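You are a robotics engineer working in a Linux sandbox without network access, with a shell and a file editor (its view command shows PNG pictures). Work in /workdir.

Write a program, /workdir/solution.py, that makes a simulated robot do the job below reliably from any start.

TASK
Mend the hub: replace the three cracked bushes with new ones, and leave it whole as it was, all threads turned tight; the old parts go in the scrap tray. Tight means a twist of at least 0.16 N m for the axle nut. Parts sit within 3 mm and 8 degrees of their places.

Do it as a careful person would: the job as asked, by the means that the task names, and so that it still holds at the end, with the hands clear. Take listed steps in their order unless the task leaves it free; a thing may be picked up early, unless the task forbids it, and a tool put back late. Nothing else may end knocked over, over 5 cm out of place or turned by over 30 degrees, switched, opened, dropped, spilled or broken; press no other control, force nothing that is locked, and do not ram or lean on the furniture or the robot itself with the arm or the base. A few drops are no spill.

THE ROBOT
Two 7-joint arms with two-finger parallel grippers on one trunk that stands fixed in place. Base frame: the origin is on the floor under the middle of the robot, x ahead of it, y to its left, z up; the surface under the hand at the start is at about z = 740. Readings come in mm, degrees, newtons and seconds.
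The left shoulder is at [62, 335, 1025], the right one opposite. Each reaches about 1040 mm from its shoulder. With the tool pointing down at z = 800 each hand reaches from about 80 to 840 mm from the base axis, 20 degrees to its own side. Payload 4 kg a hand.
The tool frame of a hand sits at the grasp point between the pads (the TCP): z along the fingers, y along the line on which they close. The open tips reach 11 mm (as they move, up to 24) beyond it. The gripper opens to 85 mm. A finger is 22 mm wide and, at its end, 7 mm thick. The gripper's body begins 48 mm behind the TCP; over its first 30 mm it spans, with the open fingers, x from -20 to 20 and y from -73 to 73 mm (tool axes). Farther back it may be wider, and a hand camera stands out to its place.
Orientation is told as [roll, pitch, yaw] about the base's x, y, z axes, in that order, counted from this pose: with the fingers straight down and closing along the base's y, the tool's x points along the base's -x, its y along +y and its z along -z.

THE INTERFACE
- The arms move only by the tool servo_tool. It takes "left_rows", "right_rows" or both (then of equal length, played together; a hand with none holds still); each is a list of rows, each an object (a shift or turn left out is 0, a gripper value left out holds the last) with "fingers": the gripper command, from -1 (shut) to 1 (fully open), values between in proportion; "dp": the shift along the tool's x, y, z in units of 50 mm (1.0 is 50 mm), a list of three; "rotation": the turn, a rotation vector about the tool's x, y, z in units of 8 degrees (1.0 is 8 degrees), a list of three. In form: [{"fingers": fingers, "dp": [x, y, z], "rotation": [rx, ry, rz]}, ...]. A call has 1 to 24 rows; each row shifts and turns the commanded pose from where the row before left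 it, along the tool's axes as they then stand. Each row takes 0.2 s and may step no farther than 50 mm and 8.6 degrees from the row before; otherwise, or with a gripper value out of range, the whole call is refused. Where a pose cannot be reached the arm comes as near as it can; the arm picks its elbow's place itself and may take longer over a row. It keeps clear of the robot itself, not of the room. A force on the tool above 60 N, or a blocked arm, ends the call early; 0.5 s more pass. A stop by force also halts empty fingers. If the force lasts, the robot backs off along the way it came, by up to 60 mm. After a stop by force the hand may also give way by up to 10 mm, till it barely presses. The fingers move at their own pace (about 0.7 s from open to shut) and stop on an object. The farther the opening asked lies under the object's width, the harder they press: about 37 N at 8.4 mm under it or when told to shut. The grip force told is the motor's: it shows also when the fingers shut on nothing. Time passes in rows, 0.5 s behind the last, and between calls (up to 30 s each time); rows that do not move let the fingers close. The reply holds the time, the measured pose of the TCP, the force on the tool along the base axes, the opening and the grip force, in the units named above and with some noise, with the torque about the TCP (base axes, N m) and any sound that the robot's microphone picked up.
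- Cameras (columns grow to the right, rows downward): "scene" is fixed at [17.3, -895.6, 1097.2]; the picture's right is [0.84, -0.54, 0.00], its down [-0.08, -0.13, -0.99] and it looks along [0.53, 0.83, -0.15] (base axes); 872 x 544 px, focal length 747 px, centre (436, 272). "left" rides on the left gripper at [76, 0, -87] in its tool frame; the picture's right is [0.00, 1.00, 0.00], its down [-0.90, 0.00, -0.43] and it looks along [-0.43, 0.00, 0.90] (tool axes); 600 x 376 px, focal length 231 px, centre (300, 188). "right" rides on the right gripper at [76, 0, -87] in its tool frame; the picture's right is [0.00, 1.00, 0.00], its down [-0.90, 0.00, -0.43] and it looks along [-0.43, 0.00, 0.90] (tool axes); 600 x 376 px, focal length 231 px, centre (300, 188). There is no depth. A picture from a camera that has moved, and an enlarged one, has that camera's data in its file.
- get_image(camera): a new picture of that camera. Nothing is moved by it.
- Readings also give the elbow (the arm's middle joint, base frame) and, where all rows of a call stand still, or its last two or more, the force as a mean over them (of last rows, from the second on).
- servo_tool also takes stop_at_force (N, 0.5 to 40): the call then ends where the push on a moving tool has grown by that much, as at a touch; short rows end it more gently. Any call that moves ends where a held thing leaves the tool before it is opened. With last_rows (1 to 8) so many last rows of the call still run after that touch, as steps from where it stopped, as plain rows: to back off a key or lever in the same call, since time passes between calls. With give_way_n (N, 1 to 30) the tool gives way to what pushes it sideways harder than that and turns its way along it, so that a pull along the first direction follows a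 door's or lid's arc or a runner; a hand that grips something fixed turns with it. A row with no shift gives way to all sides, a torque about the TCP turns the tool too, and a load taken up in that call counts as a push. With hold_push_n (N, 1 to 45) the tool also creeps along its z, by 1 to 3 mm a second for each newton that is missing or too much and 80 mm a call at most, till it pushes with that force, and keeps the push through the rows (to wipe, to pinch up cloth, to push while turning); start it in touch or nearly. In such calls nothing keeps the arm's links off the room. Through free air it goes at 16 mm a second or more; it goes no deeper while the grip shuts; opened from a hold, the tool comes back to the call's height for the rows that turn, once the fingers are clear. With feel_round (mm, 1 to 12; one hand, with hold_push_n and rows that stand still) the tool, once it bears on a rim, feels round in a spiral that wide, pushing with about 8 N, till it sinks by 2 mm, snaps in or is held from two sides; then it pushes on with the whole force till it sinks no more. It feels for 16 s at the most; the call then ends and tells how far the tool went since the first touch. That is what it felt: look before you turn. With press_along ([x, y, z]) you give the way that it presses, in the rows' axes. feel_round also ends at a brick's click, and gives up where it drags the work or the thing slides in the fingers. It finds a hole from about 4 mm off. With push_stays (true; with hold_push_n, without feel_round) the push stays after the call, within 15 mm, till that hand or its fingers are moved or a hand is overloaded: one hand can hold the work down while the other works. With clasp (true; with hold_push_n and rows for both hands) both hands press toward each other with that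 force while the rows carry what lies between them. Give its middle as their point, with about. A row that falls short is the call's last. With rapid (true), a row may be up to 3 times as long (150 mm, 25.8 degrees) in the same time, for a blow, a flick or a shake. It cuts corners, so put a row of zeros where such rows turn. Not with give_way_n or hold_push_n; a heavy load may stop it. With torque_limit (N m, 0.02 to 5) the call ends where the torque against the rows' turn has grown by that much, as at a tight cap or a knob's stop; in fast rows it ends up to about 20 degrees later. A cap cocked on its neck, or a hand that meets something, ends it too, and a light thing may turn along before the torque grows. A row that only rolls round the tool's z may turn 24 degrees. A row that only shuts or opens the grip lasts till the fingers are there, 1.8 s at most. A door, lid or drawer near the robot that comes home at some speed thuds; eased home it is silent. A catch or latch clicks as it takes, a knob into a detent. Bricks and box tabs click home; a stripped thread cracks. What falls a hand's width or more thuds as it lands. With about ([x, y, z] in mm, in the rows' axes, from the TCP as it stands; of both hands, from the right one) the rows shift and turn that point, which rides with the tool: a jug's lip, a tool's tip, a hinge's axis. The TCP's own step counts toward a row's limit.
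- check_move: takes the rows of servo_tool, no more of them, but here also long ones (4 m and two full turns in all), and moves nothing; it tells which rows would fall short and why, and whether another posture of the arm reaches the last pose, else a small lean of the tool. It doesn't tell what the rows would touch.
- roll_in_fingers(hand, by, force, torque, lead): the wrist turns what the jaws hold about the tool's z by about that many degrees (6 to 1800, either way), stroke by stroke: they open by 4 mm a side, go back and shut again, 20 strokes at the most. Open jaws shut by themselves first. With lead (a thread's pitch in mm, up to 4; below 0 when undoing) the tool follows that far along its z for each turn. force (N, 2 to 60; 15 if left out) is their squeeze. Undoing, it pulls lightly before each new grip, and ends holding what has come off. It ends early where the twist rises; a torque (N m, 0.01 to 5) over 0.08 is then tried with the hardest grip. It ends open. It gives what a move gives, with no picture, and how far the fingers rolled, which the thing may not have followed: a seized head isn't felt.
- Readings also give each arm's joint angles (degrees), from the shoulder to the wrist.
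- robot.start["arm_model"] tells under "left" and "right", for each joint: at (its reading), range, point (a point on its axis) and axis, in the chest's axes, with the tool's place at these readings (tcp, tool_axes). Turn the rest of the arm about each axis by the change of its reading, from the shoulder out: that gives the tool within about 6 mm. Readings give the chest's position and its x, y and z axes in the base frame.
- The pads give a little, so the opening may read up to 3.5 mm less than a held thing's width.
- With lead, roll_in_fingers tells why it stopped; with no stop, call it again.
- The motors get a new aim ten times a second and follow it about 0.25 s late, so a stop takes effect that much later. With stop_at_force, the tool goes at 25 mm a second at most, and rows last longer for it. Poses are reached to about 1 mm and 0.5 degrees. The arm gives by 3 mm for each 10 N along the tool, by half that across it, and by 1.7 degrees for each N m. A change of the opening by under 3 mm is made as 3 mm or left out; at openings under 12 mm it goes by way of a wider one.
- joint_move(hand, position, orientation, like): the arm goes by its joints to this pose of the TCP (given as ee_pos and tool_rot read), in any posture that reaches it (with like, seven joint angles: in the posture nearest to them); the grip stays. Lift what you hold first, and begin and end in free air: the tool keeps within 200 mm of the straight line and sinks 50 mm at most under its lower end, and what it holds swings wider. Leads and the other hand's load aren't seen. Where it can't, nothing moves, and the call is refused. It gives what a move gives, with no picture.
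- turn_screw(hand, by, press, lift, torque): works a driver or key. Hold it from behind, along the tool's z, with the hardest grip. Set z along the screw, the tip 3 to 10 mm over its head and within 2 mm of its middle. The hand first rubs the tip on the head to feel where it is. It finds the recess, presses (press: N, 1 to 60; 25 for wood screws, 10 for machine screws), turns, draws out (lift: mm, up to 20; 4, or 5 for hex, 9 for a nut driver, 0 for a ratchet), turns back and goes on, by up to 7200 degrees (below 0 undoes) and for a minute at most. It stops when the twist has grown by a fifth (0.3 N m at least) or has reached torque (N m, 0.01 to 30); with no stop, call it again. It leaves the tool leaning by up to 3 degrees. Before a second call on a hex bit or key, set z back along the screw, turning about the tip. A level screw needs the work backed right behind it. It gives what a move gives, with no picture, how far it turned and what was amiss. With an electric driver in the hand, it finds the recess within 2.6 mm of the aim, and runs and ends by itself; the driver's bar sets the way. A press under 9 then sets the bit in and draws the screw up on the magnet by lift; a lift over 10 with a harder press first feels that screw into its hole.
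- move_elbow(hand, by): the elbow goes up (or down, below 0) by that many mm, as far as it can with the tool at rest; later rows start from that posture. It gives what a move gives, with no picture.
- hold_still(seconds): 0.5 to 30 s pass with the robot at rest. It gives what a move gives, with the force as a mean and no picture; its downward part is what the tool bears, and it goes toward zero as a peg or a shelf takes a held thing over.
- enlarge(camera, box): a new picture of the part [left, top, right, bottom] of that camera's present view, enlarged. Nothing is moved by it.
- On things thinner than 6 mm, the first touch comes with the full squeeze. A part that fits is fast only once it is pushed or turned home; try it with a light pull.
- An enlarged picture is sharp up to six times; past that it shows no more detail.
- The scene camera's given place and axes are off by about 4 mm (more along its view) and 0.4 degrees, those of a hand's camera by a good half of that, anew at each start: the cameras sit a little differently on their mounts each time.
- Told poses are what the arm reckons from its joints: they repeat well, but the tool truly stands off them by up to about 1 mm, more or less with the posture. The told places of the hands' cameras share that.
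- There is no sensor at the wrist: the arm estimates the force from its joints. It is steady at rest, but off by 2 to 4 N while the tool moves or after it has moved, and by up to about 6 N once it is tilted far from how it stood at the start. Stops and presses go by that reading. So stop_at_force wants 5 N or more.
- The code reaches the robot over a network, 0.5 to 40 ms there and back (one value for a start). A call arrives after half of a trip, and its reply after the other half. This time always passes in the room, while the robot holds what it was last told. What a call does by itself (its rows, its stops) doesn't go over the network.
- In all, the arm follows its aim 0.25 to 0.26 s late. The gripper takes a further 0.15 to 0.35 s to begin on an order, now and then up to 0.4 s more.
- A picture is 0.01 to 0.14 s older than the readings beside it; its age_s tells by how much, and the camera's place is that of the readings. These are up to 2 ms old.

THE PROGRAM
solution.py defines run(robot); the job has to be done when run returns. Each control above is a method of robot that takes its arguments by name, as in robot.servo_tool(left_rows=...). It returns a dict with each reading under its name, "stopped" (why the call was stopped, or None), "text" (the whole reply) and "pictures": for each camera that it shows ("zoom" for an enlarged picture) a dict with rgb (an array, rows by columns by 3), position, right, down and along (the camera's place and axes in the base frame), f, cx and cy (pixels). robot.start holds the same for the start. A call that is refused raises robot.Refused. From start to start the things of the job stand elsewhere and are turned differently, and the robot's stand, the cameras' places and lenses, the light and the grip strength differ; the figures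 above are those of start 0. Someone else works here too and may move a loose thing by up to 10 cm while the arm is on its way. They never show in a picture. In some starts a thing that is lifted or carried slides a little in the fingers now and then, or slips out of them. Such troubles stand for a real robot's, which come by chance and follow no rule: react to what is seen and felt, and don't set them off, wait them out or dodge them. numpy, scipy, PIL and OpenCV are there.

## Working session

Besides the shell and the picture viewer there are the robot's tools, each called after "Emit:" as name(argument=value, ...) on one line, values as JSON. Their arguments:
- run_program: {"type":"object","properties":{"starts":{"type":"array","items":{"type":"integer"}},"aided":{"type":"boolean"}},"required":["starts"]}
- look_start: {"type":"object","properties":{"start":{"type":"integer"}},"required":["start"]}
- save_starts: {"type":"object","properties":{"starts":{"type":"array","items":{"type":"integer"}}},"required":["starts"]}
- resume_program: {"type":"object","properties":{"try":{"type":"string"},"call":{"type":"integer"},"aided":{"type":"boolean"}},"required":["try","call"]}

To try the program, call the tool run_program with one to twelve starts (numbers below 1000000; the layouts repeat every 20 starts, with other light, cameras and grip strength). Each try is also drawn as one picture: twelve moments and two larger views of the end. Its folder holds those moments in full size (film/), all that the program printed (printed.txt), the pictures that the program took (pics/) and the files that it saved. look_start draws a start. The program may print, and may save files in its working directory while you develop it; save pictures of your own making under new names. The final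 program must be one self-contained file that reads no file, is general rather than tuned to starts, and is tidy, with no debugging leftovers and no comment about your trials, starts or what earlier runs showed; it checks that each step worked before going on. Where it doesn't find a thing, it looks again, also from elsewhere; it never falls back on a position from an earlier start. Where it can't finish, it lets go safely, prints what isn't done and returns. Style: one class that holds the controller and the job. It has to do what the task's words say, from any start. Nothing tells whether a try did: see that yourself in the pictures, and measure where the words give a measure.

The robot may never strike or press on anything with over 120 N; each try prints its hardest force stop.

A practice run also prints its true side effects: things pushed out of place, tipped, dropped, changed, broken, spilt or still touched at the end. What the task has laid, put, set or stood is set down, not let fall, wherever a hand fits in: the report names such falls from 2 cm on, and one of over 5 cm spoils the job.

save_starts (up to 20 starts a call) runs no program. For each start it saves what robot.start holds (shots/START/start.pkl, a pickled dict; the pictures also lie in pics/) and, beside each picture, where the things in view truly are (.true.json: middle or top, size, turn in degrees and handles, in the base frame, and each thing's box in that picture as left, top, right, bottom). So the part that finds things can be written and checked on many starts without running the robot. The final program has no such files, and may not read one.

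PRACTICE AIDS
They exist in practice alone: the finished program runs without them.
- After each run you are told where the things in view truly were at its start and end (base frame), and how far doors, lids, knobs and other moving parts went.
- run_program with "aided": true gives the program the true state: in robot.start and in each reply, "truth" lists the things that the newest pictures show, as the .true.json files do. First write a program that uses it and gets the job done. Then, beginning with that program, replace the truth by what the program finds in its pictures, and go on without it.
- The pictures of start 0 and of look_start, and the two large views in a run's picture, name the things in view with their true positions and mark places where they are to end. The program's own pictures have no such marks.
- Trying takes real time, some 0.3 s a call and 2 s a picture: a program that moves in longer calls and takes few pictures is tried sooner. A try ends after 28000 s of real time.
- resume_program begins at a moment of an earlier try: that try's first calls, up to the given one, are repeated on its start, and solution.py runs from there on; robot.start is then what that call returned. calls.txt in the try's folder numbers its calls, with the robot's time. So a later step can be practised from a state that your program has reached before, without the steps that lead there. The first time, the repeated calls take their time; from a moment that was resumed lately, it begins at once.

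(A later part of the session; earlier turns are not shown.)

Emit:
run_program(starts=[200,203,204,209], aided=true)

```text
start 200: the program ran to its end; ended at 676 s after 358 calls; force stops 0; side effects: none; picture: runs/037_start200/film.png
truly, at the start (base frame, mm): damper bush middle [487.0, 70.0, 765.0], turned -179.0 degrees; damper bush middle [460.0, -26.0, 765.0], turned -30.0 degrees; damper bush middle [559.0, -257.0, 765.0], turned -97.0 degrees; damper bush middle [424.0, -224.0, 825.0], turned -90.0 degrees; sprocket carrier middle [453.0, -195.0, 844.0], turned -90.0 degrees; axle collar middle [453.0, -195.0, 876.0], turned -90.0 degrees; thick washer middle [453.0, -195.0, 886.0], turned -90.0 degrees; axle nut middle [453.0, -195.0, 894.0], turned -90.0 degrees; scrap top [378.0, -7.0, 756.0], turned -89.0 degrees; rear hub middle [453.0, -195.0, 828.0], turned -90.0 degrees; scrap tray middle [378.0, -7.0, 767.0], turned -89.0 degrees; rear hub board middle [428.0, -195.0, 750.0], turned -90.0 degrees; rear hub leaflet middle [750.0, -210.0, 873.0], turned -81.0 degrees
truly, at the end (base frame, mm): damper bush middle [482.0, -224.0, 825.0], turned -163.0 degrees; damper bush middle [424.0, -166.0, 825.0], turned -78.0 degrees; damper bush middle [482.0, -166.0, 825.0], turned -154.0 degrees; damper bush middle [424.0, -224.0, 825.0], turned -90.0 degrees; sprocket carrier middle [453.0, -195.0, 844.0], turned -90.0 degrees; axle collar middle [453.0, -195.0, 876.0], turned -101.0 degrees; thick washer middle [453.0, -195.0, 886.0], turned -120.0 degrees; axle nut middle [453.0, -195.0, 894.0], turned 119.0 degrees; cracked bush middle [379.0, -8.0, 769.0], turned -135.0 degrees; cracked bush middle [378.0, 32.0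, 769.0], turned -45.0 degrees; cracked bush middle [378.0, -43.0, 769.0], turned -120.0 degrees; scrap top [378.0, -7.0, 756.0], turned -89.0 degrees; rear hub middle [453.0, -195.0, 828.0], turned -90.0 degrees; rear hub board middle [428.0, -195.0, 750.0], turned -90.0 degrees; scrap tray middle [378.0, -7.0, 767.0], turned -89.0 degrees; rear hub leaflet middle [750.0, -210.0, 873.0], turned -81.0 degrees
The hub is mended. # 358
end call 358 t 675.6 real 755 # 358

start 203: the program ran to its end; ended at 654 s after 369 calls; force stops 0; side effects: none; picture: runs/037_start203/film.png
truly, at the start (base frame, mm): damper bush middle [557.0, -104.0, 765.0], turned -9.0 degrees; damper bush middle [456.0, 159.0, 765.0], turned 33.0 degrees; damper bush middle [443.0, 26.0, 765.0], turned -56.0 degrees; sprocket carrier middle [453.0, -95.0, 844.0], turned -90.0 degrees; axle collar middle [453.0, -95.0, 876.0], turned -90.0 degrees; thick washer middle [453.0, -95.0, 886.0], turned -90.0 degrees; axle nut middle [453.0, -95.0, 894.0], turned -90.0 degrees; cracked bush middle [482.0, -66.0, 825.0], turned -90.0 degrees; cracked bush middle [424.0, -66.0, 825.0], turned -90.0 degrees; scrap top [333.0, 100.0, 756.0], turned -90.0 degrees; rear hub middle [453.0, -95.0, 828.0], turned -90.0 degrees; scrap tray middle [333.0, 100.0, 767.0], turned -90.0 degrees; rear hub board middle [428.0, -95.0, 750.0], turned -90.0 degrees
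truly, at the end (base frame, mm): damper bush middle [424.0, -66.0, 825.0], turned -42.0 degrees; damper bush middle [482.0, -66.0, 825.0], turned -101.0 degrees; sprocket carrier middle [453.0, -95.0, 844.0], turned -90.0 degrees; axle collar middle [454.0, -95.0, 876.0], turned -88.0 degrees; thick washer middle [453.0, -94.0, 886.0], turned 31.0 degrees; axle nut middle [453.0, -95.0, 894.0], turned 131.0 degrees; cracked bush middle [333.0, 100.0, 769.0], turned -135.0 degrees; cracked bush middle [333.0, 137.0, 769.0], turned -45.0 degrees; cracked bush middle [333.0, 65.0, 769.0], turned -120.0 degrees; scrap top [333.0, 100.0, 756.0], turned -90.0 degrees; rear hub middle [453.0, -95.0, 828.0], turned -90.0 degrees; rear hub board middle [428.0, -95.0, 750.0], turned -90.0 degrees; scrap tray middle [333.0, 100.0, 767.0], turned -90.0 degrees; rear hub leaflet middle [741.0, -38.0, 873.0], turned -100.0 degrees; blue work shirt middle [544.0, 405.0, 788.0], its own corners (two of the hem, then the upper outer ends) [[550.0, 500.0, 748.0], [561.0, 392.0, 746.0], [428.0, 505.0, 756.0], [614.0, 464.0, 745.0]], the middle of its top edge [493.0, 301.0, 748.0], 12% lying open; orange washing basket middle [520.0, 401.0, 782.0], turned -99.0 degrees
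Trying to tighten the nut: the nut left the fingers # 311
The hub is mended. # 369
end call 369 t 653.8 real 678 # 369

start 204: the program ran to its end; ended at 621 s after 368 calls; force stops 0; side effects: none; picture: runs/037_start204/film.png
truly, at the start (base frame, mm): damper bush middle [653.0, 112.0, 765.0], turned 45.0 degrees; damper bush middle [663.0, 58.0, 765.0], turned 45.0 degrees; damper bush middle [673.0, -124.0, 765.0], turned -119.0 degrees; sprocket carrier middle [553.0, -95.0, 844.0], turned -90.0 degrees; axle collar middle [553.0, -95.0, 876.0], turned -90.0 degrees; thick washer middle [553.0, -95.0, 886.0], turned -90.0 degrees; axle nut middle [553.0, -95.0, 894.0], turned -90.0 degrees; cracked bush middle [524.0, -66.0, 825.0], turned -90.0 degrees; scrap top [433.0, 100.0, 756.0], turned -90.0 degrees; rear hub middle [553.0, -95.0, 828.0], turned -90.0 degrees; rear hub board middle [528.0, -95.0, 750.0], turned -90.0 degrees; scrap tray middle [433.0, 100.0, 767.0], turned -90.0 degrees
truly, at the end (base frame, mm): damper bush middle [582.0, -65.0, 825.0], turned 166.0 degrees; damper bush middle [582.0, -124.0, 825.0], turned -151.0 degrees; damper bush middle [524.0, -66.0, 825.0], turned -134.0 degrees; sprocket carrier middle [553.0, -95.0, 844.0], turned -90.0 degrees; axle collar middle [553.0, -95.0, 876.0], turned -90.0 degrees; thick washer middle [553.0, -95.0, 886.0], turned -106.0 degrees; axle nut middle [553.0, -95.0, 894.0], turned 111.0 degrees; cracked bush middle [433.0, 100.0, 769.0], turned -135.0 degrees; cracked bush middle [433.0, 137.0, 769.0], turned -45.0 degrees; cracked bush middle [433.0, 65.0, 769.0], turned -120.0 degrees; scrap top [433.0, 100.0, 756.0], turned -90.0 degrees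; rear hub middle [553.0, -95.0, 828.0], turned -90.0 degrees; rear hub board middle [528.0, -95.0, 750.0], turned -90.0 degrees; scrap tray middle [433.0, 100.0, 767.0], turned -90.0 degrees; rear hub leaflet middle [833.0, -120.0, 873.0], turned -83.0 degrees
Trying to lay the washer aside: the washer left the fingers # 64
Trying to take the carrier off: the carrier left the fingers # 111
The hub is mended. # 368
end call 368 t 620.8 real 668 # 368

start 209: the program ran to its end; ended at 710 s after 351 calls; force stops 0; side effects: none; picture: runs/037_start209/film.png
truly, at the start (base frame, mm): damper bush middle [572.0, 91.0, 765.0], turned 47.0 degrees; damper bush middle [602.0, 197.0, 765.0], turned -168.0 degrees; damper bush middle [611.0, -116.0, 765.0], turned 119.0 degrees; sprocket carrier middle [503.0, -45.0, 844.0], turned -90.0 degrees; axle collar middle [503.0, -45.0, 876.0], turned -90.0 degrees; thick washer middle [503.0, -45.0, 886.0], turned -90.0 degrees; axle nut middle [503.0, -45.0, 894.0], turned -90.0 degrees; cracked bush middle [474.0, -16.0, 825.0], turned -90.0 degrees; scrap top [417.0, 125.0, 756.0], turned 127.0 degrees; rear hub middle [503.0, -45.0, 828.0], turned -90.0 degrees; rear hub board middle [478.0, -45.0, 750.0], turned -90.0 degrees; scrap tray middle [417.0, 125.0, 767.0], turned 127.0 degrees
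truly, at the end (base frame, mm): damper bush middle [474.0, -16.0, 825.0], turned -27.0 degrees; damper bush middle [531.0, -74.0, 825.0], turned -123.0 degrees; damper bush middle [532.0, -16.0, 825.0], turned 44.0 degrees; sprocket carrier middle [503.0, -45.0, 844.0], turned -90.0 degrees; axle collar middle [503.0, -45.0, 876.0], turned -105.0 degrees; thick washer middle [502.0, -45.0, 886.0], turned -86.0 degrees; axle nut middle [503.0, -45.0, 894.0], turned 115.0 degrees; cracked bush middle [419.0, 125.0, 769.0], turned -90.0 degrees; cracked bush middle [396.0, 154.0, 769.0], turned 165.0 degrees; cracked bush middle [439.0, 97.0, 769.0], turned -90.0 degrees; scrap top [417.0, 125.0, 756.0], turned 127.0 degrees; rear hub middle [503.0, -45.0, 828.0], turned -90.0 degrees; rear hub board middle [478.0, -45.0, 750.0], turned -90.0 degrees; scrap tray middle [417.0, 125.0, 767.0], turned 127.0 degrees; rear hub leaflet middle [773.0, -21.0, 873.0], turned -90.0 degrees; blue work shirt middle [573.0, 498.0, 788.0], its own corners (two of the hem, then the upper outer ends) [[522.0, 578.0, 748.0], [595.0, 498.0, 746.0], [420.0, 508.0, 756.0], [594.0, 588.0, 745.0]], the middle of its top edge [595.0, 384.0, 748.0], 12% lying open
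The hub is mended. # 351
end call 351 t 710.0 real 776 # 351
```

```bash
cd /workdir/runs; sh() { awk -v a=$2 -v b=$3 '$1 ~ /^[0-9]+$/ {p=($1>=a && $1<=b)} p' $1/trace.txt | cut -c1-250; echo; }; sh 037_start203 305 313; sh 037_start204 58 66; sh 037_start204 106 113; grep -A12 "nut left" 037_start203/dev.txt | cut -c1-200;  grep -A6 "carrier left" 037_start204/dev.txt | cut -c1-200; grep -A6 "washer left" 037_start204/dev.txt | cut -c1-200
```

```text
306 servo_tool 1 [] t 486.7 p [306.2, -45.2, 814.7] r [0.0, 0.2, 71.1] F [0.4, -0.6, 1.8] w 30.8 J [52, 30, 4, 118, -4, 32, -154]  
      settle goal [306.8, -45.2, 814.6, -288.8, 0.0] err [-0.6, 0.0, 0.1] [-0.2, 0.1, -0.1]
307 servo_tool 6 [('stop_at_force', 8)] t 488.4 p [307.0, -45.1, 785.4] r [0.0, 0.2, 71.1] F [0.9, -2.1, 1.1] w 30.8 J [52, 34, 4, 119, -5, 28, -153]  
      reach_for goal [306.8, -45.2, 785.6, -288.8, 0.0] err [0.2, 0.1, -0.2] [-0.2, 0.1, -0.1]
308 servo_tool 3 [('stop_at_force', 6)] t 489.6 p [307.3, -44.6, 779.9] r [0.0, 0.2, 71.1] F [1.8, -1.5, 0.6] w 30.8 J [52, 35, 4, 119, -5, 27, -153]  
      reach_for goal [306.8, -45.2, 779.6, -288.8, 0.0] err [0.5, 0.6, 0.3] [-0.2, 0.1, -0.1]
309 servo_tool 1 [] t 490.7 p [307.3, -44.6, 779.7] r [0.0, 0.2, 71.1] F [1.7, -1.5, 0.8] w 18.8 J [52, 35, 4, 119, -5, 27, -153]  
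310 servo_tool 2 [] t 491.8 p [306.5, -44.8, 814.9] r [0.0, 0.1, 71.1] F [1.5, -1.9, 0.4] w 17.5 J [51, 30, 3, 118, -2, 33, -155]  
      pick_up goal [306.8, -45.2, 814.6, -288.8, 0.0] err [-0.3, 0.4, 0.3] [-0.1, 0.0, -0.1]
311 servo_tool 1 [] t 492.3 p [306.6, -44.9, 817.1] r [0.0, 0.2, 71.1] F [1.4, -1.5, 1.1] w 0.0 J [51, 30, 3, 118, -2, 33, -155] stopped in row 1 (right hand): the held thing left the tool; the commanded pose is now the measured one 
312 servo_tool 10 [] t 494.8 p [454.1, -94.6, 960.1] r [0.1, 0.0, 60.2] F [2.0, -0.6, -0.2] w 30.8 J [37, 25, 9, 91, -4, 64, -146]  
      settle goal [453.7, -94.6, 960.8, -300.0, 0.0] err [0.4, 0.0, -0.7] [0.0, 0.1, 0.2]

58 servo_tool 7 [] t 142.7 p [551.7, -92.8, 939.3] r [-0.2, 0.1, -9.4] F [0.0, 0.8, 0.4] w 42.0 J [-4, 54, -68, 72, 49, 84, 112]  
      settle goal [552.3, -94.6, 940.4, -9.2, 0.0] err [-0.6, 1.8, -1.1] [-0.2, 0.1, -0.2]
60 servo_tool 1 [] t 143.6 p [552.2, -94.4, 939.6] r [-0.2, -0.1, -8.9] F [-0.4, 1.4, 0.0] w 42.0 J [-4, 54, -68, 73, 49, 84, 112]  
      settle goal [551.9, -94.1, 940.2, -9.2, 0.0] err [0.3, -0.3, -0.6] [-0.2, -0.1, 0.3]
61 servo_tool 6 [('stop_at_force', 8)] t 145.3 p [551.9, -93.7, 911.0] r [-0.2, -0.1, -8.9] F [-0.1, 1.0, 0.8] w 42.0 J [-4, 55, -67, 75, 50, 80, 111]  
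      reach_for goal [551.9, -94.1, 911.2, -9.2, 0.0] err [-0.0, 0.4, -0.2] [-0.2, -0.1, 0.3]
62 servo_tool 3 [('stop_at_force', 6)] t 146.4 p [551.9, -93.7, 906.0] r [-0.2, -0.1, -8.9] F [-0.5, 1.2, 1.6] w 42.0 J [-4, 56, -67, 76, 50, 80, 111]  
      reach_for goal [551.9, -94.1, 905.2, -9.2, 0.0] err [-0.0, 0.4, 0.8] [-0.2, -0.1, 0.3]
63 servo_tool 1 [] t 148.0 p [551.7, -94.2, 905.9] r [-0.3, 0.0, -9.3] F [-0.6, -0.5, 0.8] w 29.6 J [-4, 56, -66, 76, 50, 80, 110]  
64 servo_tool 2 [] t 149.1 p [551.8, -94.1, 940.6] r [0.0, -0.2, -9.2] F [-0.2, -0.7, -1.2] w 0.0 J [-4, 54, -69, 73, 49, 84, 112] stopped in row 2 (right hand): the held thing left the tool; the commanded pose is now the measured one 
65 servo_tool 1 [] t 150.5 p [551.8, -94.2, 940.3] r [0.0, -0.2, -9.2] F [0.0, -0.8, -1.2] w 42.4 J [-4, 54, -69, 73, 49, 84, 112]  
      settle goal [551.9, -94.1, 940.2, -9.2, 0.0] err [-0.1, -0.1, 0.1] [-0.0, -0.2, 0.0]

106 servo_tool 1 [] t 193.6 p [552.1, -94.6, 909.7] r [0.1, 0.0, 0.1] F [-1.0, 0.4, -0.1] w 55.6 J [-5, 56, -68, 76, 51, 80, 120]  
      settle goal [551.8, -94.6, 910.0, 0.0, 0.0] err [0.3, -0.0, -0.3] [0.1, 0.0, 0.1]
107 servo_tool 6 [('stop_at_force', 8)] t 195.3 p [551.4, -94.9, 881.1] r [0.1, 0.0, 0.1] F [-1.2, 0.1, 1.4] w 55.6 J [-5, 58, -66, 78, 52, 77, 118]  
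      reach_for goal [551.8, -94.6, 881.0, 0.0, 0.0] err [-0.4, -0.3, 0.1] [0.1, 0.0, 0.1]
108 servo_tool 3 [('stop_at_force', 6)] t 196.4 p [551.4, -95.0, 875.3] r [0.1, 0.0, 0.2] F [-0.8, 0.7, 1.7] w 55.6 J [-5, 58, -66, 78, 53, 77, 118]  
      reach_for goal [551.8, -94.6, 875.0, 0.0, 0.0] err [-0.4, -0.4, 0.3] [0.1, 0.0, 0.2]
109 servo_tool 1 [] t 198.2 p [551.5, -95.2, 875.4] r [0.1, 0.0, 0.1] F [-1.1, -0.2, 3.1] w 44.0 J [-5, 58, -66, 78, 53, 77, 118]  
110 servo_tool 2 [] t 199.1 p [551.9, -94.9, 913.4] r [0.2, -0.2, 0.1] F [0.4, 0.7, -0.1] w 44.4 J [-5, 55, -68, 76, 51, 81, 120]  
      pick_up goal [551.8, -94.6, 910.0, 0.0, 0.0] err [0.1, -0.3, 3.4] [0.2, -0.2, 0.1]
111 servo_tool 2 [] t 199.9 p [551.5, -95.2, 934.8] r [0.0, 0.0, 0.2] F [-0.2, -1.0, 0.5] w 12.8 J [-5, 54, -69, 74, 50, 84, 120] stopped in row 1 (right hand): the held thing left the tool; the commanded pose is now the measured one 
112 servo_tool 1 [] t 201.2 p [551.2, -94.1, 922.2] r [0.0, 0.0, 0.1] F [-0.1, 1.1, 0.7] w 56.8 J [-5, 55, -69, 74, 51, 82, 120]  
      settle goal [551.8, -94.6, 922.8, 0.0, 0.0] err [-0.6, 0.5, -0.6] [0.0, 0.0, 0.1]
113 servo_tool 3 [('stop_at_force', 10)] t 202.2 p [551.9, -95.1, 910.0] r [0.0, 0.0, 0.1] F [-0.2, -0.9, 1.6] w 56.8 J [-5, 56, -68, 76, 51, 81, 119]  
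      travel goal [551.8, -94.6, 910.0, 0.0, 0.0] err [0.1, -0.5, 0.0] [0.0, 0.0, 0.1]

Trying to tighten the nut: the nut left the fingers
    fit#313 measure nut [455.4, -97.4, 892.7] d [1.7, -2.8, -11.3] yaw -13.4 tilt 0.0 score 0.23 | true-err [151.4, -51.4, 134.7] tyaw 159.0 ttilt 0
      measure#313 hover_over nut [453.7, -94.6, 904.0] NONE | err [149.7, -48.6, 146.0] ttilt 0
    fit#316 measure nut [304.6, -44.9, 757.8] d [-2.2, 0.3, 0.0] yaw 9.2 tilt 0.0 score 0.99 | true-err [0.6, 1.1, -0.2] tyaw 159.0 ttilt 0
      measure#316 hover_over nut [304.6, -44.9, 757.8] tilt 0 even 0.93 | err [0.6, 1.1, -0.2] ttilt 0
    fit#327 gauge nut [454.2, -96.4, 923.4] d [0.1, -1.0, -0.8] yaw 9.2 tilt 0.9 score 0.98 | true-err [1.2, -0.4, -0.6] tyaw 159.0 ttilt 0
    fit#327 gauge nut [454.2, -96.3, 923.4] d [0.0, 0.0, 0.0] yaw 9.2 tilt 0.8 score 0.98 | true-err [1.2, -0.3, -0.6] tyaw 159.0 ttilt 0
      hold [-0.1, -0.0, 22.1] pitch 0.0 -> [-1.0, 0.5, 23.0] pitch 0.9
    touch#330 in insert dz 3.6 F [1.3, -1.1, 0.8]
    fit#335 measure nut [453.8, -94.5, 903.9] d [-0.3, 0.3, -0.1] yaw 9.6 tilt 0.0 score 0.94 | true-err [0.8, 0.5, -0.1] tyaw 159.0 ttilt 0
      measure#335 hover_over nut [453.8, -94.5, 903.9] tilt 0 even 0.85 | err [0.8, 0.5, -0.1] ttilt 0
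    fit#359 measure nut [454.4, -94.0, 893.9] d [0.7, 0.6, 0.2] yaw -19.2 tilt 0.0 score 0.94 | true-err [1.4, 1.0, -0.1] tyaw 131.0 ttilt 0
      measure#359 hover_over nut [454.4, -94.0, 893.9] tilt 0 even 0.86 | err [1.4, 1.0, -0.1] ttilt 0
Trying to take the carrier off: the carrier left the fingers
    fit#114 measure carrier [551.5, -94.1, 843.9] d [-0.3, 0.4, -0.1] yaw 0.6 tilt 0.0 score 0.83 | true-err [-1.5, 0.9, -0.1] tyaw -89.0 ttilt 0
      measure#114 hover_over carrier [551.5, -94.1, 843.9] tilt 0 even 0.76 | err [-1.5, 0.9, -0.1] ttilt 0
    fit#123 gauge carrier [595.0, -293.7, 810.7] d [0.2, 0.3, 0.2] yaw -29.5 tilt 0.5 score 0.80 | true-err [-1.0, 0.3, -0.3] tyaw -120.0 ttilt 0
    fit#123 gauge carrier [595.0, -293.6, 810.7] d [-0.0, 0.0, 0.0] yaw -29.5 tilt 0.5 score 0.80 | true-err [-1.0, 0.4, -0.3] tyaw -120.0 ttilt 0
      hold [0.1, 0.0, 31.1] pitch 0.0 -> [0.0, 0.4, 30.9] pitch 0.3
    touch#126 in set_down dz 6.0 F [-0.3, -0.4, -3.6]
Trying to lay the washer aside: the washer left the fingers
    fit#66 measure washer [552.0, -94.3, 885.9] d [0.1, -0.3, 0.2] yaw 0.0 tilt 0.0 score 0.86 | true-err [0.0, 0.7, -0.1] tyaw -91.0 ttilt 0
      measure#66 hover_over washer [552.0, -94.3, 885.9] tilt 0 even 0.75 | err [0.0, 0.7, -0.1] ttilt 0
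    fit#74 gauge washer [423.1, -250.2, 791.4] d [0.5, 0.2, -0.4] yaw -14.9 tilt 0.4 score 1.02 | true-err [-0.9, 0.8, -0.6] tyaw -106.0 ttilt 0
    fit#74 gauge washer [423.1, -250.2, 791.4] d [0.0, 0.0, 0.0] yaw -14.9 tilt 0.4 score 1.02 | true-err [-0.9, 0.8, -0.6] tyaw -106.0 ttilt 0
      hold [0.0, 0.0, 19.8] pitch 0.3 -> [-0.3, 0.3, 20.2] pitch -0.0
    touch#77 in set_down dz 6.2 F [0.2, 0.8, 1.4]
```

```bash
cd /workdir/dev; cat mos.py; echo ----; cat t11.py; echo ----; cat t16.py; echo ---; cat ov.py; echo ---; cat t7.py
```

```text
import pickle,cv2,numpy as np,functools,re,glob
import ov
@functools.lru_cache(6)
def mosaic(run,k):
    tiles,err,tool=pickle.load(open(f'/workdir/runs/{run}/mosaic{k}.pkl','rb'))
    n=views(run)[k]; whole=ov.mine(run,n)
    F=6*whole['f']; CX,CY=6*whole['cx'],6*whole['cy']
    big=np.zeros((2256,3600,3),np.uint8)
    for t in tiles:
        im=cv2.imdecode(t['rgb'],1); s=F/t['f']
        x0,y0=CX-t['cx']*s,CY-t['cy']*s
        a,b=int(round(x0)),int(round(y0)); w,h=min(int(round(im.shape[1]*s)),3600-a),min(int(round(im.shape[0]*s)),2256-b)
        M=np.array([[s,0,x0-a+0.5*s-0.5],[0,s,y0-b+0.5*s-0.5]])
        big[b:b+h,a:a+w]=cv2.warpAffine(im,M,(w,h),flags=cv2.INTER_CUBIC,borderMode=cv2.BORDER_REPLICATE)
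    return {**whole,'rgb':big,'f':F,'cx':CX,'cy':CY}
@functools.lru_cache(None)
def views(run): return {int(a):int(b) for a,b in re.findall(r'VIEW (\d+) (\d+)',open(f'/workdir/runs/{run}/dev.txt').read())}
def truth(run):
    out={}
    for k,n in views(run).items():
        for t in ov.mine(run,n)['truth']:
            if 'centre' in t and 'tilt' in t: out[(t['name'],tuple(np.round(np.array(t['centre'])/12).astype(int)))]=t
    res=[]
    for t in out.values():
        if all(o['name']!=t['name'] or np.linalg.norm(np.subtract(o['centre'],t['centre']))>5 for o in res): res.append(t)
    return res
RUNS=sorted(p.split('/')[-1] for p in glob.glob('/workdir/runs/033_*'))
if __name__=='__main__':
    import job,dbg
    tiles=[]
    for run in RUNS:
        m=mosaic(run,0)
        for t in truth(run):
            z=t['centre'][2]
            if t['name'] in('damper bush','cracked bush','axle collar','thick washer','axle nut') and z>700 and (min(t['tilt'],abs(t['tilt']-180))>3 or z>775 and z!=825):
                u,v=job.project(m,t['centre']).astype(int); im=cv2.copyMakeBorder(m['rgb'],110,110,110,110,0)[v:v+220,u:u+220].copy()
                cv2.putText(im,f"{run[9:]} z{z:.0f} t{t['tilt']}",(3,16),0,0.55,(255,255,0),2); tiles.append(im)
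    tiles+= [tiles[0]*0]*(-len(tiles)%8)
    cv2.imwrite('/workdir/v/a.png',np.vstack([np.hstack(tiles[i:i+8]) for i in range(0,len(tiles),8)])[...,::-1])
----
import sys,time,pickle,numpy as np,cv2
import job,mos,ov
from job import *
class Un(pickle.Unpickler):
    def persistent_load(s,n): return getattr(job,n)
KIND={'damper bush':('new bush',BUSH),'cracked bush':('cracked bush',BUSH),'axle collar':('collar',COLLAR),'thick washer':('washer',WASHER),'axle nut':('nut',NUT),'sprocket carrier':('carrier',CARRIER)}
rng=np.random.default_rng(0)
class Fake(HubRepair):
    def __init__(s,run):
        s.run_=run; s.__dict__.update(Un(open(f'/workdir/runs/{run}/state4.pkl','rb')).load())
        s.parts=[]
        for t in mos.truth(run):
            if t['name'] in KIND and t['centre'][2]>700:
                name,shape=KIND[t['name']]
                p=s.carrier if shape is CARRIER else Thing(name,shape,cracked=name[0:2]=='cr')
                p.place=np.array(t['centre'],float); p.true=t
                if shape is not CARRIER: p.turn=turned(Y,t['tilt'])
                s.parts.append(p)
        s.opening=85; s.pics=0
    def overlook(s,shift=(0,0)): s.k=VIEWPOINTS.index(tuple(shift)); s.m=mos.mosaic(s.run_,s.k); s.aim=np.array([*s.m['tool'][0],-180,13])
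    def tool(s): return s.m['tool']
    def picture(s,place=None,reach=None):
        m=s.m; s.pics+=1
        cam={**m,'f':m['f']/6,'cx':m['cx']/6,'cy':m['cy']/6}; size=np.array([600,376.])
        depth=max((place-cam['position'])@cam['along'],50)
        part=size*np.clip(reach*cam['f']/depth/cam['cy'],1/6,1)
        corner=np.clip(project(cam,place)-part/2,0,size-part)
        a,b,c,d=np.round(6*np.r_[corner,corner+part]).astype(int); k=600/(c-a); d=min(b+int(round(376/k)),2256); b=d-int(round(376/k))
        im=m['rgb'][b:d,a:c]
        if k<0.9:
            im=cv2.resize(im,(600,376),interpolation=cv2.INTER_AREA)
            im=np.clip(cv2.GaussianBlur(im,(0,0),0.6)+rng.normal(0,1.5,im.shape),0,255).astype(np.uint8)
        return {**{q:m[q] for q in ('position','right','down','along')},'rgb':im,'f':m['f']*k,'cx':(m['cx']-a)*k,'cy':(m['cy']-b)*k}
    def targets(s):
        return [p for p in s.parts if p.shape is not CARRIER and p.place[2]!=825]
def r(v): return np.round(v).astype(int).tolist()
----
# whole sightings() on the mosaics
from t11 import *
for run in mos.RUNS[int(sys.argv[1])::2]:
    j=Fake(run)
    for p in j.targets():
        true=p.place; p.place=None; out=[]; t0=time.time()
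        for k in (0,1,4):
            c=j.sightings(p,VIEWPOINTS[k])
            out.append(' '.join(f"[T {s[2]:.2f} d{r(s[0]-true)} t{tilt(s[1]):.0f}]" if apart(s[0],true)<9 else f"F{s[2]:.2f}@{r(s[0]-j.hub.place*(1,1,0))}" for s in c) or '-')
            if c and apart(c[0][0],true)<9: break
        p.place=true
        print(run[9:],p.name[:3],p.true['tilt'],' || '.join(out),f'{time.time()-t0:.0f}s',flush=True)
---
"""ov.py RUN n1 n2 ... : overlays of the last fit of these pictures -> v/a.png"""
import sys,glob,pickle,cv2,numpy as np,os
import job,dbg
def mine(run,n):
    p=pickle.load(open(glob.glob(f'/workdir/runs/{run}*/mine/{n}.pkl')[0],'rb')); p['rgb']=cv2.imdecode(p['rgb'],1); return p
if __name__=='__main__':
    if os.path.exists('/workdir/v/a.png'): os.remove('/workdir/v/a.png')
    run=sys.argv[1]; f=glob.glob(f'/workdir/runs/{run}*/fits.pkl')
    fits={x[0]:x for x in pickle.load(open(f[0],'rb')).get('fits',[])} if f else {}
    ims=[]
    for n in map(int,sys.argv[2:]):
        p=mine(run,n); im=p['rgb'].copy()
        if n in fits:
            _,by,name,(a,A,s),_=fits[n]; im=dbg.overlay(p,getattr(job,name.upper()),a,A,text=f'{n} {by} {s:.2f}')
        else: cv2.putText(im,str(n),(4,16),0,0.55,(255,255,0),2)
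        ims.append(im)
    dbg.sheet(ims,3 if len(ims)!=4 else 2,600 if len(ims)<7 else 500)
---
import sys,time,pickle,numpy as np
from job import *
import job
from lay import truth
class Fake(HubRepair):
    def __init__(s,i):
        class R: start=pickle.load(open(f'/workdir/shots/{i}/start.pkl','rb'))
        super().__init__(R)
        T=truth(i); hub=np.array([t for t in T if t['name']=='sprocket carrier'][0]['centre'])
        s.hub=Thing('hub',None,hub); s.board=Thing('board',BOARD,np.array([hub[0]-25,hub[1],746.]))
        tray=[t for t in T if t['name']=='scrap tray'][0]
        s.tray.place=np.array(tray['centre']); s.tray.turn=turned(Z,tray['yaw'])
        for p in s.stack: p.place=s.seat(p.shape)
        sp=[t for t in T if t['name']=='damper bush' and t['centre'][2]<800]
        for b,t in zip(s.spares,sp):
            b.place=np.array(t['centre'],float)
            if t['tilt']>45: b.turn=turned(Z,90)@turned(Y,90)
        s.aim=np.array([hub[0],hub[1],1000,-180,0.])
        s.pockets=[]
    def tool(s): return (s.aim[:3].copy(), tool_turn(s.aim)) if hasattr(s,"aim") else super().tool()
    def grab(s,t):
        p=s.grasp_pose(t)
        if p is None: return None
        s.aim=p; s.take(t); return p
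    def set_down(s,spots,level):
        s.aim=s.resting_pose(spots,level); s.last=s.aim
        thing,(place,turn),s.held=s.held,s.held_pose(),None
        thing.turn=s.at_rest(thing.shape,turn); thing.place=np.array([*place[:2],level-extent(thing.shape,thing.turn,-1)])
    def lay_in_tray(s):
        prisms=s.obstacles()
        places=s.tray.place+grid((-36,36,0,-18,18),(0,22,-22),[0])@s.tray.turn.T
        s.set_down(places[gaps(places,prisms[prisms[:,6]>TRAY_FLOOR]).min(1)>BUSH.radius+4],TRAY_FLOOR)
def r(v): return np.round(v).astype(int).tolist()
def flow(i):
    j=Fake(i); out=[]
    for p in (j.nut,j.washer,j.collar,j.carrier):
        g=j.grab(p); assert g is not None,p.name
        j.lay_on_board(); out.append(f"{p.name[:3]} l{g[4]:.0f} {r((p.place-j.hub.place)[:2])}")
    j.pockets=[j.seat(BUSH,at) for at in around(41,4,45)]
    for b,b.place in zip(j.fitted,j.pockets): pass
    for b in j.fitted[:3]:
        g=j.grab(b); j.lay_in_tray(); out.append(f"l{g[4]:.0f}/{j.last[4]:.0f}")
    return j,out
if __name__=='__main__':
  for i in range(20):
    t0=time.time(); j,out=flow(i)
    for b,pk in zip(j.spares,j.pockets):
        g=j.grab(b); s=f"S l{g[4]:.0f}"
        p=j.seating_pose(pk)
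        if p is None:
            j.lay_on_board(); s+=f" up {r((b.place-j.hub.place)[:2])} l{j.last[4]:.0f} t{tilt(b.turn):.0f}"; g=j.grab(b); s+=f" l{g[4]:.0f}"; p=j.seating_pose(pk)
        s+=' NONE' if p is None else f"/{p[4]:.0f}"
        j.held=None; b.place=pk; b.turn=LEVEL; out.append(s)
    for p in j.stack:
        g=j.grab(p); q=j.seating_pose(j.seat(p.shape) if p is not j.nut else j.seat(NUT)+10*Z); out.append(f"{p.name[:3]} l{g[4]:.0f}/{'NONE' if q is None else round(q[4])}"); j.held=None; p.place=j.seat(p.shape); p.turn=LEVEL
    print(i,r(j.hub.place[:2]),'; '.join(out),f'{time.time()-t0:.1f}s')
```

```bash
cd /workdir/runs; for s in 121 122 125 129 133 135; do echo "#### $s"; grep -n "^==\|^Try\|DROP" 034_start$s/dev.txt | tail -12 | cut -c1-150; done
```

```text
#### 121
126:  DROP new bush [451.3, -6.5, 865.1] width 0.0
127:Trying to fit new bush 2: the new bush left the fingers (injected)
163:== 13 fit new bush 3 call 268 t 415.8 real 434
172:== 14 put the carrier back call 288 t 444.4 real 460
181:== 15 put the collar back call 306 t 474.0 real 493
184:Trying to put the collar back: the collar left the fingers
300:Trying to put the collar back: the collar is not to be found
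414:Trying to put the collar back: the collar is not to be found
528:Trying to put the collar back: the collar is not to be found
642:Trying to put the collar back: the collar is not to be found
756:Trying to put the collar back: the collar is not to be found
757:== 16 withdraw call 712 t 794.5 real 1026
#### 122
90:== 9 scrap cracked bush 2 call 152 t 253.2 real 284
93:  DROP cracked bush [466.0, -92.5, 899.2] width 0.0
94:Trying to scrap cracked bush 2: the cracked bush left the fingers (injected)
105:== 10 scrap cracked bush 3 call 185 t 291.5 real 326
108:Trying to scrap cracked bush 3: there is no free spot for the cracked bush
109:Trying to scrap cracked bush 3: there is no free spot for the cracked bush
110:Trying to scrap cracked bush 3: there is no free spot for the cracked bush
111:Trying to scrap cracked bush 3: there is no free spot for the cracked bush
112:Trying to scrap cracked bush 3: there is no free spot for the cracked bush
113:Trying to scrap cracked bush 3: there is no free spot for the cracked bush
114:== 11 let go call 194 t 308.3 real 336
119:== 12 withdraw call 203 t 319.3 real 346
#### 125
37:== 3 lay the nut aside call 50 t 136.1 real 152
44:== 4 lay the washer aside call 60 t 147.0 real 164
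53:== 5 lay the collar aside call 78 t 168.5 real 185
62:== 6 take the carrier off call 98 t 191.8 real 205
67:  DROP carrier [526.1, -152.7, 956.8] width 0.0
68:Trying to take the carrier off: the carrier left the fingers (injected)
102:Trying to take the carrier off: the carrier is not to be found
134:Trying to take the carrier off: the carrier is not to be found
166:Trying to take the carrier off: the carrier is not to be found
198:Trying to take the carrier off: the carrier is not to be found
230:Trying to take the carrier off: the carrier is not to be found
231:== 7 withdraw call 293 t 363.7 real 515
#### 129
80:== 9 scrap cracked bush 2 call 138 t 239.2 real 255
83:  DROP cracked bush [474.5, -15.0, 885.5] width 0.0
84:Trying to scrap cracked bush 2: the cracked bush left the fingers (injected)
95:== 10 scrap cracked bush 3 call 168 t 270.9 real 289
98:  DROP cracked bush [532.9, -73.2, 885.5] width 0.0
99:Trying to scrap cracked bush 3: the cracked bush left the fingers (injected)
102:Trying to scrap cracked bush 3: there is no room to grasp the cracked bush
105:Trying to scrap cracked bush 3: there is no room to grasp the cracked bush
108:Trying to scrap cracked bush 3: there is no room to grasp the cracked bush
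111:Trying to scrap cracked bush 3: there is no room to grasp the cracked bush
114:Trying to scrap cracked bush 3: there is no room to grasp the cracked bush
115:== 11 withdraw call 188 t 298.0 real 320
#### 133
37:== 3 lay the nut aside call 50 t 133.6 real 158
38:  DROP nut [303.7, -47.9, 825.6] width 0.0
39:Trying to lay the nut aside: the nut left the fingers (injected)
67:== 4 lay the washer aside call 72 t 163.3 real 200
70:  DROP washer [408.3, -74.3, 920.5] width 0.0
71:Trying to lay the washer aside: the washer left the fingers (injected)
113:Trying to lay the washer aside: there is no room to grasp the washer
116:Trying to lay the washer aside: there is no room to grasp the washer
119:Trying to lay the washer aside: there is no room to grasp the washer
122:Trying to lay the washer aside: there is no room to grasp the washer
125:Trying to lay the washer aside: there is no room to grasp the washer
126:== 5 withdraw call 129 t 206.4 real 262
#### 135
29:== 1 measure the axle call 20 t 16.1 real 28
37:== 2 undo the nut call 27 t 35.0 real 34
41:== 3 lay the nut aside call 52 t 142.0 real 161
48:== 4 lay the washer aside call 62 t 152.7 real 172
51:  DROP washer [551.4, -201.7, 922.9] width 0.0
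52:Trying to lay the washer aside: the washer left the fingers (injected)
88:Trying to lay the washer aside: the washer is not to be found
130:Trying to lay the washer aside: the washer is not to be found
172:Trying to lay the washer aside: the washer is not to be found
208:Trying to lay the washer aside: the washer is not to be found
248:Trying to lay the washer aside: the washer is not to be found
249:== 5 withdraw call 272 t 257.3 real 384
```

```bash
cd /workdir/runs; sed -n 181,230p 034_start121/dev.txt | cut -c1-260; echo; sed -n 90,108p 034_start122/dev.txt | cut -c1-220; echo; sed -n 95,113p 034_start133/dev.txt | cut -c1-220
```

```text
== 15 put the collar back call 306 t 474.0 real 493
    fit#309 measure collar [557.1, -242.4, 760.0] d [0.1, 0.2, 0.0] yaw -239.9 tilt 0.0 score 0.96 | true-err [-0.9, 0.6, 0.0] tyaw 30.0 ttilt 0
      measure#309 hover_over collar [557.1, -242.4, 760.0] tilt 0 even 0.90 | err [-0.9, 0.6, 0.0] ttilt 0
Trying to put the collar back: the collar left the fingers
    fit#319 measure collar [451.3, -145.2, 882.2] d [-0.7, 0.3, 6.2] yaw 0.0 tilt 0.0 score 0.18 | true-err [-61.7, 59.8, 105.2] tyaw 86.0 ttilt 90
      measure#319 hover_over collar [452.0, -145.5, 876.0] NONE | err [-61.0, 59.5, 99.0] ttilt 90
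    fit#323 measure collar [565.3, -234.7, 760.0] d [8.2, 7.7, 0.0] yaw -239.9 tilt 0.0 score 0.06 | true-err [52.3, -29.7, -17.0] tyaw 86.0 ttilt 90
      measure#323 hover_over collar [557.1, -242.4, 760.0] NONE | err [44.1, -37.4, -17.0] ttilt 90
    fit#326 find_tray tray [332.6, 48.6, 767.0] d [-9.6, -13.7, 0.0] yaw -89.2 tilt 0.0 score 0.87 | true-err [-0.4, -1.4, 0.0] tyaw -90.0 ttilt 0
    spot#327 collar [([272.0, -371.0, 763.0], 90, 0.38, 0.01), ([289.0, -349.0, 763.0], 90, 0.37, 0.22), ([257.0, -376.0, 751.0], 90, 0.31, 0.02), ([284.0, -306.0, 763.0], 90, 0.3, 0.15)]
    spot#328 collar []
    spot#329 collar [([423.0, -118.0, 856.0], 0, 0.72, 0.03), ([423.0, -173.0, 856.0], 0, 0.65, 0.02), ([383.0, -228.0, 763.0], 90, 0.4, 0.25), ([411.0, -185.0, 859.0], 90, 0.31, 0.01), ([423.0, -150.0, 859.0], 90, 0.31, 0.03)]
    spot#330 collar [([481.0, -118.0, 856.0], 0, 0.69, 0.02), ([478.0, -173.0, 856.0], 0, 0.56, 0.02), ([461.0, -173.0, 859.0], 90, 0.42, 0.02), ([450.0, -93.0, 856.0], 0, 0.39, 0.03), ([431.0, -173.0, 859.0], 90, 0.36, 0.01), ([506.0, -145.0, 856.0], 0, 0.31,
    spot#331 collar [([374.0, -1.0, 767.0], 90, 0.53, 0.45), ([374.0, 79.0, 767.0], 90, 0.46, 0.51), ([372.0, 17.0, 767.0], 90, 0.46, 0.51), ([296.0, 61.0, 767.0], 90, 0.38, 0.49), ([372.0, 59.0, 767.0], 90, 0.38, 0.55), ([369.0, 92.0, 764.0], 0, 0.34, 0.44)]
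    spot#332 collar [([437.0, 5.0, 760.0], 0, 0.51, 0.03), ([576.0, 256.0, 751.0], 90, 0.42, 0.69), ([460.0, 12.0, 763.0], 90, 0.32, 0.21)]
    fit#333 measure collar [422.0, -116.3, 833.0] d [-0.6, 1.5, -22.6] yaw 0.0 tilt 0.0 score 0.38 | true-err [-91.0, 88.7, 56.0] tyaw 86.0 ttilt 90
      measure#333 sightings collar [422.6, -117.9, 855.5] NONE | err [-90.4, 87.1, 78.5] ttilt 90
    fit#334 measure collar [480.7, -117.7, 847.7] d [0.0, -0.2, -7.8] yaw 0.0 tilt 0.0 score 0.38 | true-err [-32.3, 87.3, 70.7] tyaw 86.0 ttilt 90
      measure#334 sightings collar [480.6, -117.5, 855.5] NONE | err [-32.4, 87.5, 78.5] ttilt 90
    fit#335 measure collar [422.5, -174.9, 838.0] d [-0.5, -2.0, -17.5] yaw 0.0 tilt 0.0 score 0.40 | true-err [-90.5, 30.1, 61.0] tyaw 86.0 ttilt 90
      measure#335 sightings collar [423.0, -172.9, 855.5] NONE | err [-90.0, 32.1, 78.5] ttilt 90
    fit#336 measure collar [482.1, -176.0, 828.8] d [3.6, -3.5, -26.7] yaw 0.0 tilt 0.0 score 0.41 | true-err [-30.9, 29.0, 51.8] tyaw 86.0 ttilt 90
      measure#336 sightings collar [478.5, -172.5, 855.5] NONE | err [-34.5, 32.5, 78.5] ttilt 90
    fit#337 measure collar [370.0, 3.2, 767.0] d [-4.4, 3.9, 0.0] yaw 9.7 tilt 90.0 score 0.53 | true-err [-143.0, 208.2, -10.0] tyaw 86.0 ttilt 90
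      measure#337 sightings collar [374.4, -0.7, 767.0] NONE | err [-138.6, 204.3, -10.0] ttilt 90
    fit#338 measure collar [438.4, 7.1, 760.0] d [1.1, 2.4, 0.0] yaw 0.0 tilt 0.0 score 0.48 | true-err [-74.6, 212.1, -17.0] tyaw 86.0 ttilt 90
      measure#338 sightings collar [437.4, 4.7, 760.0] NONE | err [-75.6, 209.7, -17.0] ttilt 90
    fit#339 measure collar [374.3, 80.7, 767.0] d [0.4, 1.4, 0.0] yaw 5.2 tilt 90.0 score 0.51 | true-err [-138.7, 285.7, -10.0] tyaw 86.0 ttilt 90
      measure#339 sightings collar [373.9, 79.3, 767.0] NONE | err [-139.1, 284.3, -10.0] ttilt 90
    fit#340 measure collar [564.8, 260.4, 751.0] d [-11.0, 4.9, 0.0] yaw -189.4 tilt 90.0 score 0.32 | true-err [51.8, 465.4, -26.0] tyaw 86.0 ttilt 90
      measure#340 sightings collar [575.8, 255.6, 751.0] NONE | err [62.8, 460.6, -26.0] ttilt 90
    spot#342 collar [([412.0, -403.0, 763.0], 90, 0.37, 0.22), ([362.0, -411.0, 763.0], 90, 0.3, 0.14), ([305.0, -489.0, 751.0], 90, 0.3, 0.04)]
    spot#343 collar [([571.0, -654.0, 751.0], 90, 0.5, 0.14), ([577.0, -397.0, 763.0], 90, 0.41, 0.22), ([636.0, -654.0, 751.0], 90, 0.32, 0.23)]
    spot#344 collar [([483.0, -180.0, 856.0], 0, 0.46, 0.03), ([446.0, -225.0, 763.0], 90, 0.4, 0.25), ([483.0, -230.0, 763.0], 90, 0.39, 0.25), ([428.0, -180.0, 856.0], 0, 0.36, 0.03), ([403.0, -228.0, 763.0], 90, 0.34, 0.24), ([461.0, -230.0, 763.0], 90, 0.3
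    spot#345 collar [([521.0, -182.0, 775.0], 90, 0.45, 0.28), ([526.0, -152.0, 859.0], 90, 0.45, 0.33), ([511.0, -200.0, 772.0], 0, 0.45, 0.31), ([521.0, -165.0, 859.0], 90, 0.38, 0.07), ([576.0, -257.0, 763.0], 90, 0.37, 0.25), ([577.0, -379.0, 763.0], 90, 0
    spot#346 collar [([483.0, -123.0, 856.0], 0, 0.58, 0.03), ([442.0, 12.0, 763.0], 90, 0.44, 0.04), ([361.0, 62.0, 767.0], 90, 0.38, 0.54), ([356.0, 87.0, 767.0], 90, 0.35, 0.54), ([359.0, 9.0, 767.0], 90, 0.35, 0.51), ([472.0, -75.0, 856.0], 0, 0.34, 0.16)]
    spot#347 collar [([577.0, 48.0, 763.0], 90, 0.45, 0.25), ([577.0, 81.0, 763.0], 90, 0.42, 0.27), ([577.0, 21.0, 763.0], 90, 0.42, 0.25), ([523.0, -107.0, 775.0], 90, 0.4, 0.23), ([578.0, -69.0, 763.0], 90, 0.36, 0.26), ([577.0, 103.0, 763.0], 90, 0.36, 0.2
    fit#348 measure collar [483.3, -122.5, 855.5] d [0.7, -0.0, 0.0] yaw 0.0 tilt 0.0 score 0.28 | true-err [-29.7, 82.5, 78.5] tyaw 86.0 ttilt 90
      measure#348 sightings collar [482.7, -122.5, 855.5] NONE | err [-30.3, 82.5, 78.5] ttilt 90
    fit#349 measure collar [582.0, -655.6, 751.0] d [10.5, -1.1, 0.0] yaw 9.9 tilt 90.0 score 0.51 | true-err [69.0, -450.6, -26.0] tyaw 86.0 ttilt 90
      measure#349 sightings collar [571.5, -654.5, 751.0] NONE | err [58.5, -449.5, -26.0] ttilt 90
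    fit#350 measure collar [484.1, -179.5, 854.8] d [1.0, 0.5, -0.7] yaw 0.0 tilt 0.0 score 0.28 | true-err [-28.9, 25.5, 77.8] tyaw 86.0 ttilt 90
      measure#350 sightings collar [483.0, -180.0, 855.5] NONE | err [-30.0, 25.0, 78.5] ttilt 90
    fit#351 measure collar [576.1, 42.2, 763.0] d [-1.0, -5.8, 0.0] yaw 2.6 tilt 90.0 score 0.38 | true-err [63.1, 247.2, -14.0] tyaw 86.0 ttilt 90
      measure#351 sightings collar [577.1, 48.1, 763.0] NONE | err [64.1, 253.1, -14.0] ttilt 90
    fit#352 measure collar [518.6, -182.5, 775.0] d [-2.4, -0.2, 0.0] yaw -2.3 tilt 90.0 score 0.57 | true-err [5.6, 22.5, -2.0] tyaw 86.0 ttilt 90
      measure#352 sightings collar [521.0, -182.3, 775.0] NONE | err [8.0, 22.7, -2.0] ttilt 90
    fit#353 measure collar [527.0, -158.8, 858.5] d [1.1, -6.5, 0.0] yaw 5.1 tilt 90.0 score 0.47 | true-err [14.0, 46.2, 81.5] tyaw 86.0 ttilt 90
      measure#353 sightings collar [525.8, -152.3, 858.5] NONE | err [12.8, 52.7, 81.5] ttilt 90
    fit#354 measure collar [508.5, -205.4, 772.0] d [-2.6, -5.6, 0.0] yaw 0.0 tilt 0.0 score 0.32 | true-err [-4.5, -0.4, -5.0] tyaw 86.0 ttilt 90

== 9 scrap cracked bush 2 call 152 t 253.2 real 284
    fit#155 measure bush [472.3, -117.0, 824.8] d [-0.2, -0.5, -0.2] yaw 0.0 tilt 0.0 score 0.83 | true-err [-1.7, 0.0, -0.2] tyaw -90.0 ttilt 0
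      measure#155 hover_over cracked bush [472.3, -117.0, 824.8] tilt 0 even 0.83 | err [-1.7, 0.0, -0.2] ttilt 0
  DROP cracked bush [466.0, -92.5, 899.2] width 0.0
Trying to scrap cracked bush 2: the cracked bush left the fingers (injected)
    fit#166 measure bush [473.6, -119.0, 830.9] d [1.3, -2.1, 6.1] yaw 0.0 tilt 0.0 score 0.35 | true-err [-1.4, 1.0, -4.1] tyaw -107.0 ttilt 46
      measure#166 hover_over cracked bush [470.7, -117.3, 836.8] tilt 90 even 0.62 | err [-4.3, 2.7, 1.8] ttilt 46
    fit#174 tray_stands tray [406.6, 3.6, 767.0] d [0.7, -0.2, 0.0] yaw -6.5 tilt 0.0 score 0.73 | true-err [-1.4, -1.4, 0.0] tyaw -7.0 ttilt 0
    fit#177 gauge bush [442.6, -0.7, 804.9] d [0.5, -0.6, -0.0] yaw 89.6 tilt 90.0 score 0.68 | true-err [-4.4, -0.7, 1.9] tyaw -47.0 ttilt 46
    fit#177 gauge bush [442.6, -0.7, 804.9] d [-0.0, -0.0, -0.0] yaw 89.6 tilt 90.0 score 0.68 | true-err [-4.4, -0.7, 1.9] tyaw -47.0 ttilt 46
      hold [0.6, -0.0, 20.1] pitch 9.7 -> [0.1, -0.6, 20.1] pitch 19.2
    touch#180 in set_down dz 11.6 F [0.6, 1.5, 3.2]
    fit#184 measure bush [436.5, 1.8, 770.0] d [-6.6, 2.0, 0.0] yaw -261.8 tilt 90.0 score 0.40 | true-err [1.5, 0.8, 1.0] tyaw -37.0 ttilt 0
      measure#184 hover_over cracked bush [433.3, 0.7, 768.3] tilt 1 even 0.85 | err [-1.7, -0.3, -0.7] ttilt 0
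    fit#185 tray_stands tray [406.5, 4.1, 767.0] d [-0.2, 0.4, 0.0] yaw -6.5 tilt 0.0 score 0.72 | true-err [-1.5, -0.9, 0.0] tyaw -7.0 ttilt 0
== 10 scrap cracked bush 3 call 185 t 291.5 real 326
    fit#189 measure bush [530.2, -174.7, 824.7] d [-0.3, -0.3, -0.3] yaw 0.0 tilt 0.0 score 0.79 | true-err [-1.8, 0.3, -0.3] tyaw -90.0 ttilt 0
      measure#189 hover_over cracked bush [530.2, -174.7, 824.7] tilt 0 even 0.75 | err [-1.8, 0.3, -0.3] ttilt 0
Trying to scrap cracked bush 3: there is no free spot for the cracked bush

    spot#107 washer []
    spot#108 washer []
    spot#110 washer [([205.0, -372.0, 742.0], 0, 0.33, 0.1)]
    spot#111 washer []
    spot#112 washer [([205.0, -149.0, 742.0], 0, 0.33, 0.03), ([205.0, -307.0, 742.0], 0, 0.33, 0.08), ([302.0, -82.0, 754.0], 0, 0.3, 0.25)]
    spot#113 washer [([418.0, -81.0, 849.0], 0, 0.54, -0.02)]
    spot#114 washer [([297.0, 66.0, 758.0], 0, 0.35, 0.55), ([372.0, 66.0, 758.0], 0, 0.3, 0.53)]
    spot#115 washer [([420.0, -79.0, 849.0], 0, 0.73, -0.02)]
    fit#116 measure washer [419.3, -79.7, 849.2] d [-0.8, -0.8, 0.0] yaw 0.0 tilt 0.0 score 0.60 | true-err [0.3, -0.7, -3.8] tyaw -98.0 ttilt 16
      measure#116 sightings washer [419.0, -80.4, 852.8] tilt 16 even 0.97 | err [-0.0, -1.4, -0.2] ttilt 16
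    fit#117 measure washer [206.0, -370.8, 742.0] d [1.0, 0.9, 0.0] yaw 0.0 tilt 0.0 score 0.29 | true-err [-213.0, -291.8, -111.0] tyaw -98.0 ttilt 16
      measure#117 sightings washer [205.0, -371.6, 742.0] NONE | err [-214.0, -292.6, -111.0] ttilt 16
    fit#118 measure washer [205.5, -153.7, 742.0] d [0.8, -4.6, 0.0] yaw 0.0 tilt 0.0 score 0.20 | true-err [-213.5, -74.7, -111.0] tyaw -98.0 ttilt 16
      measure#118 sightings washer [204.7, -149.1, 742.0] NONE | err [-214.3, -70.1, -111.0] ttilt 16
    fit#119 measure washer [205.6, -308.7, 742.0] d [0.7, -2.1, 0.0] yaw 0.0 tilt 0.0 score 0.30 | true-err [-213.4, -229.7, -111.0] tyaw -98.0 ttilt 16
      measure#119 sightings washer [204.9, -306.6, 742.0] NONE | err [-214.1, -227.6, -111.0] ttilt 16
    fit#121 measure washer [419.4, -80.2, 852.8] d [0.4, 0.2, 0.0] yaw -3.4 tilt 15.9 score 0.97 | true-err [0.4, -1.2, -0.2] tyaw -98.0 ttilt 16
      measure#121 hover_over washer [419.4, -80.2, 852.8] tilt 16 even 0.93 | err [0.4, -1.2, -0.2] ttilt 16
Trying to lay the washer aside: there is no room to grasp the washer
```

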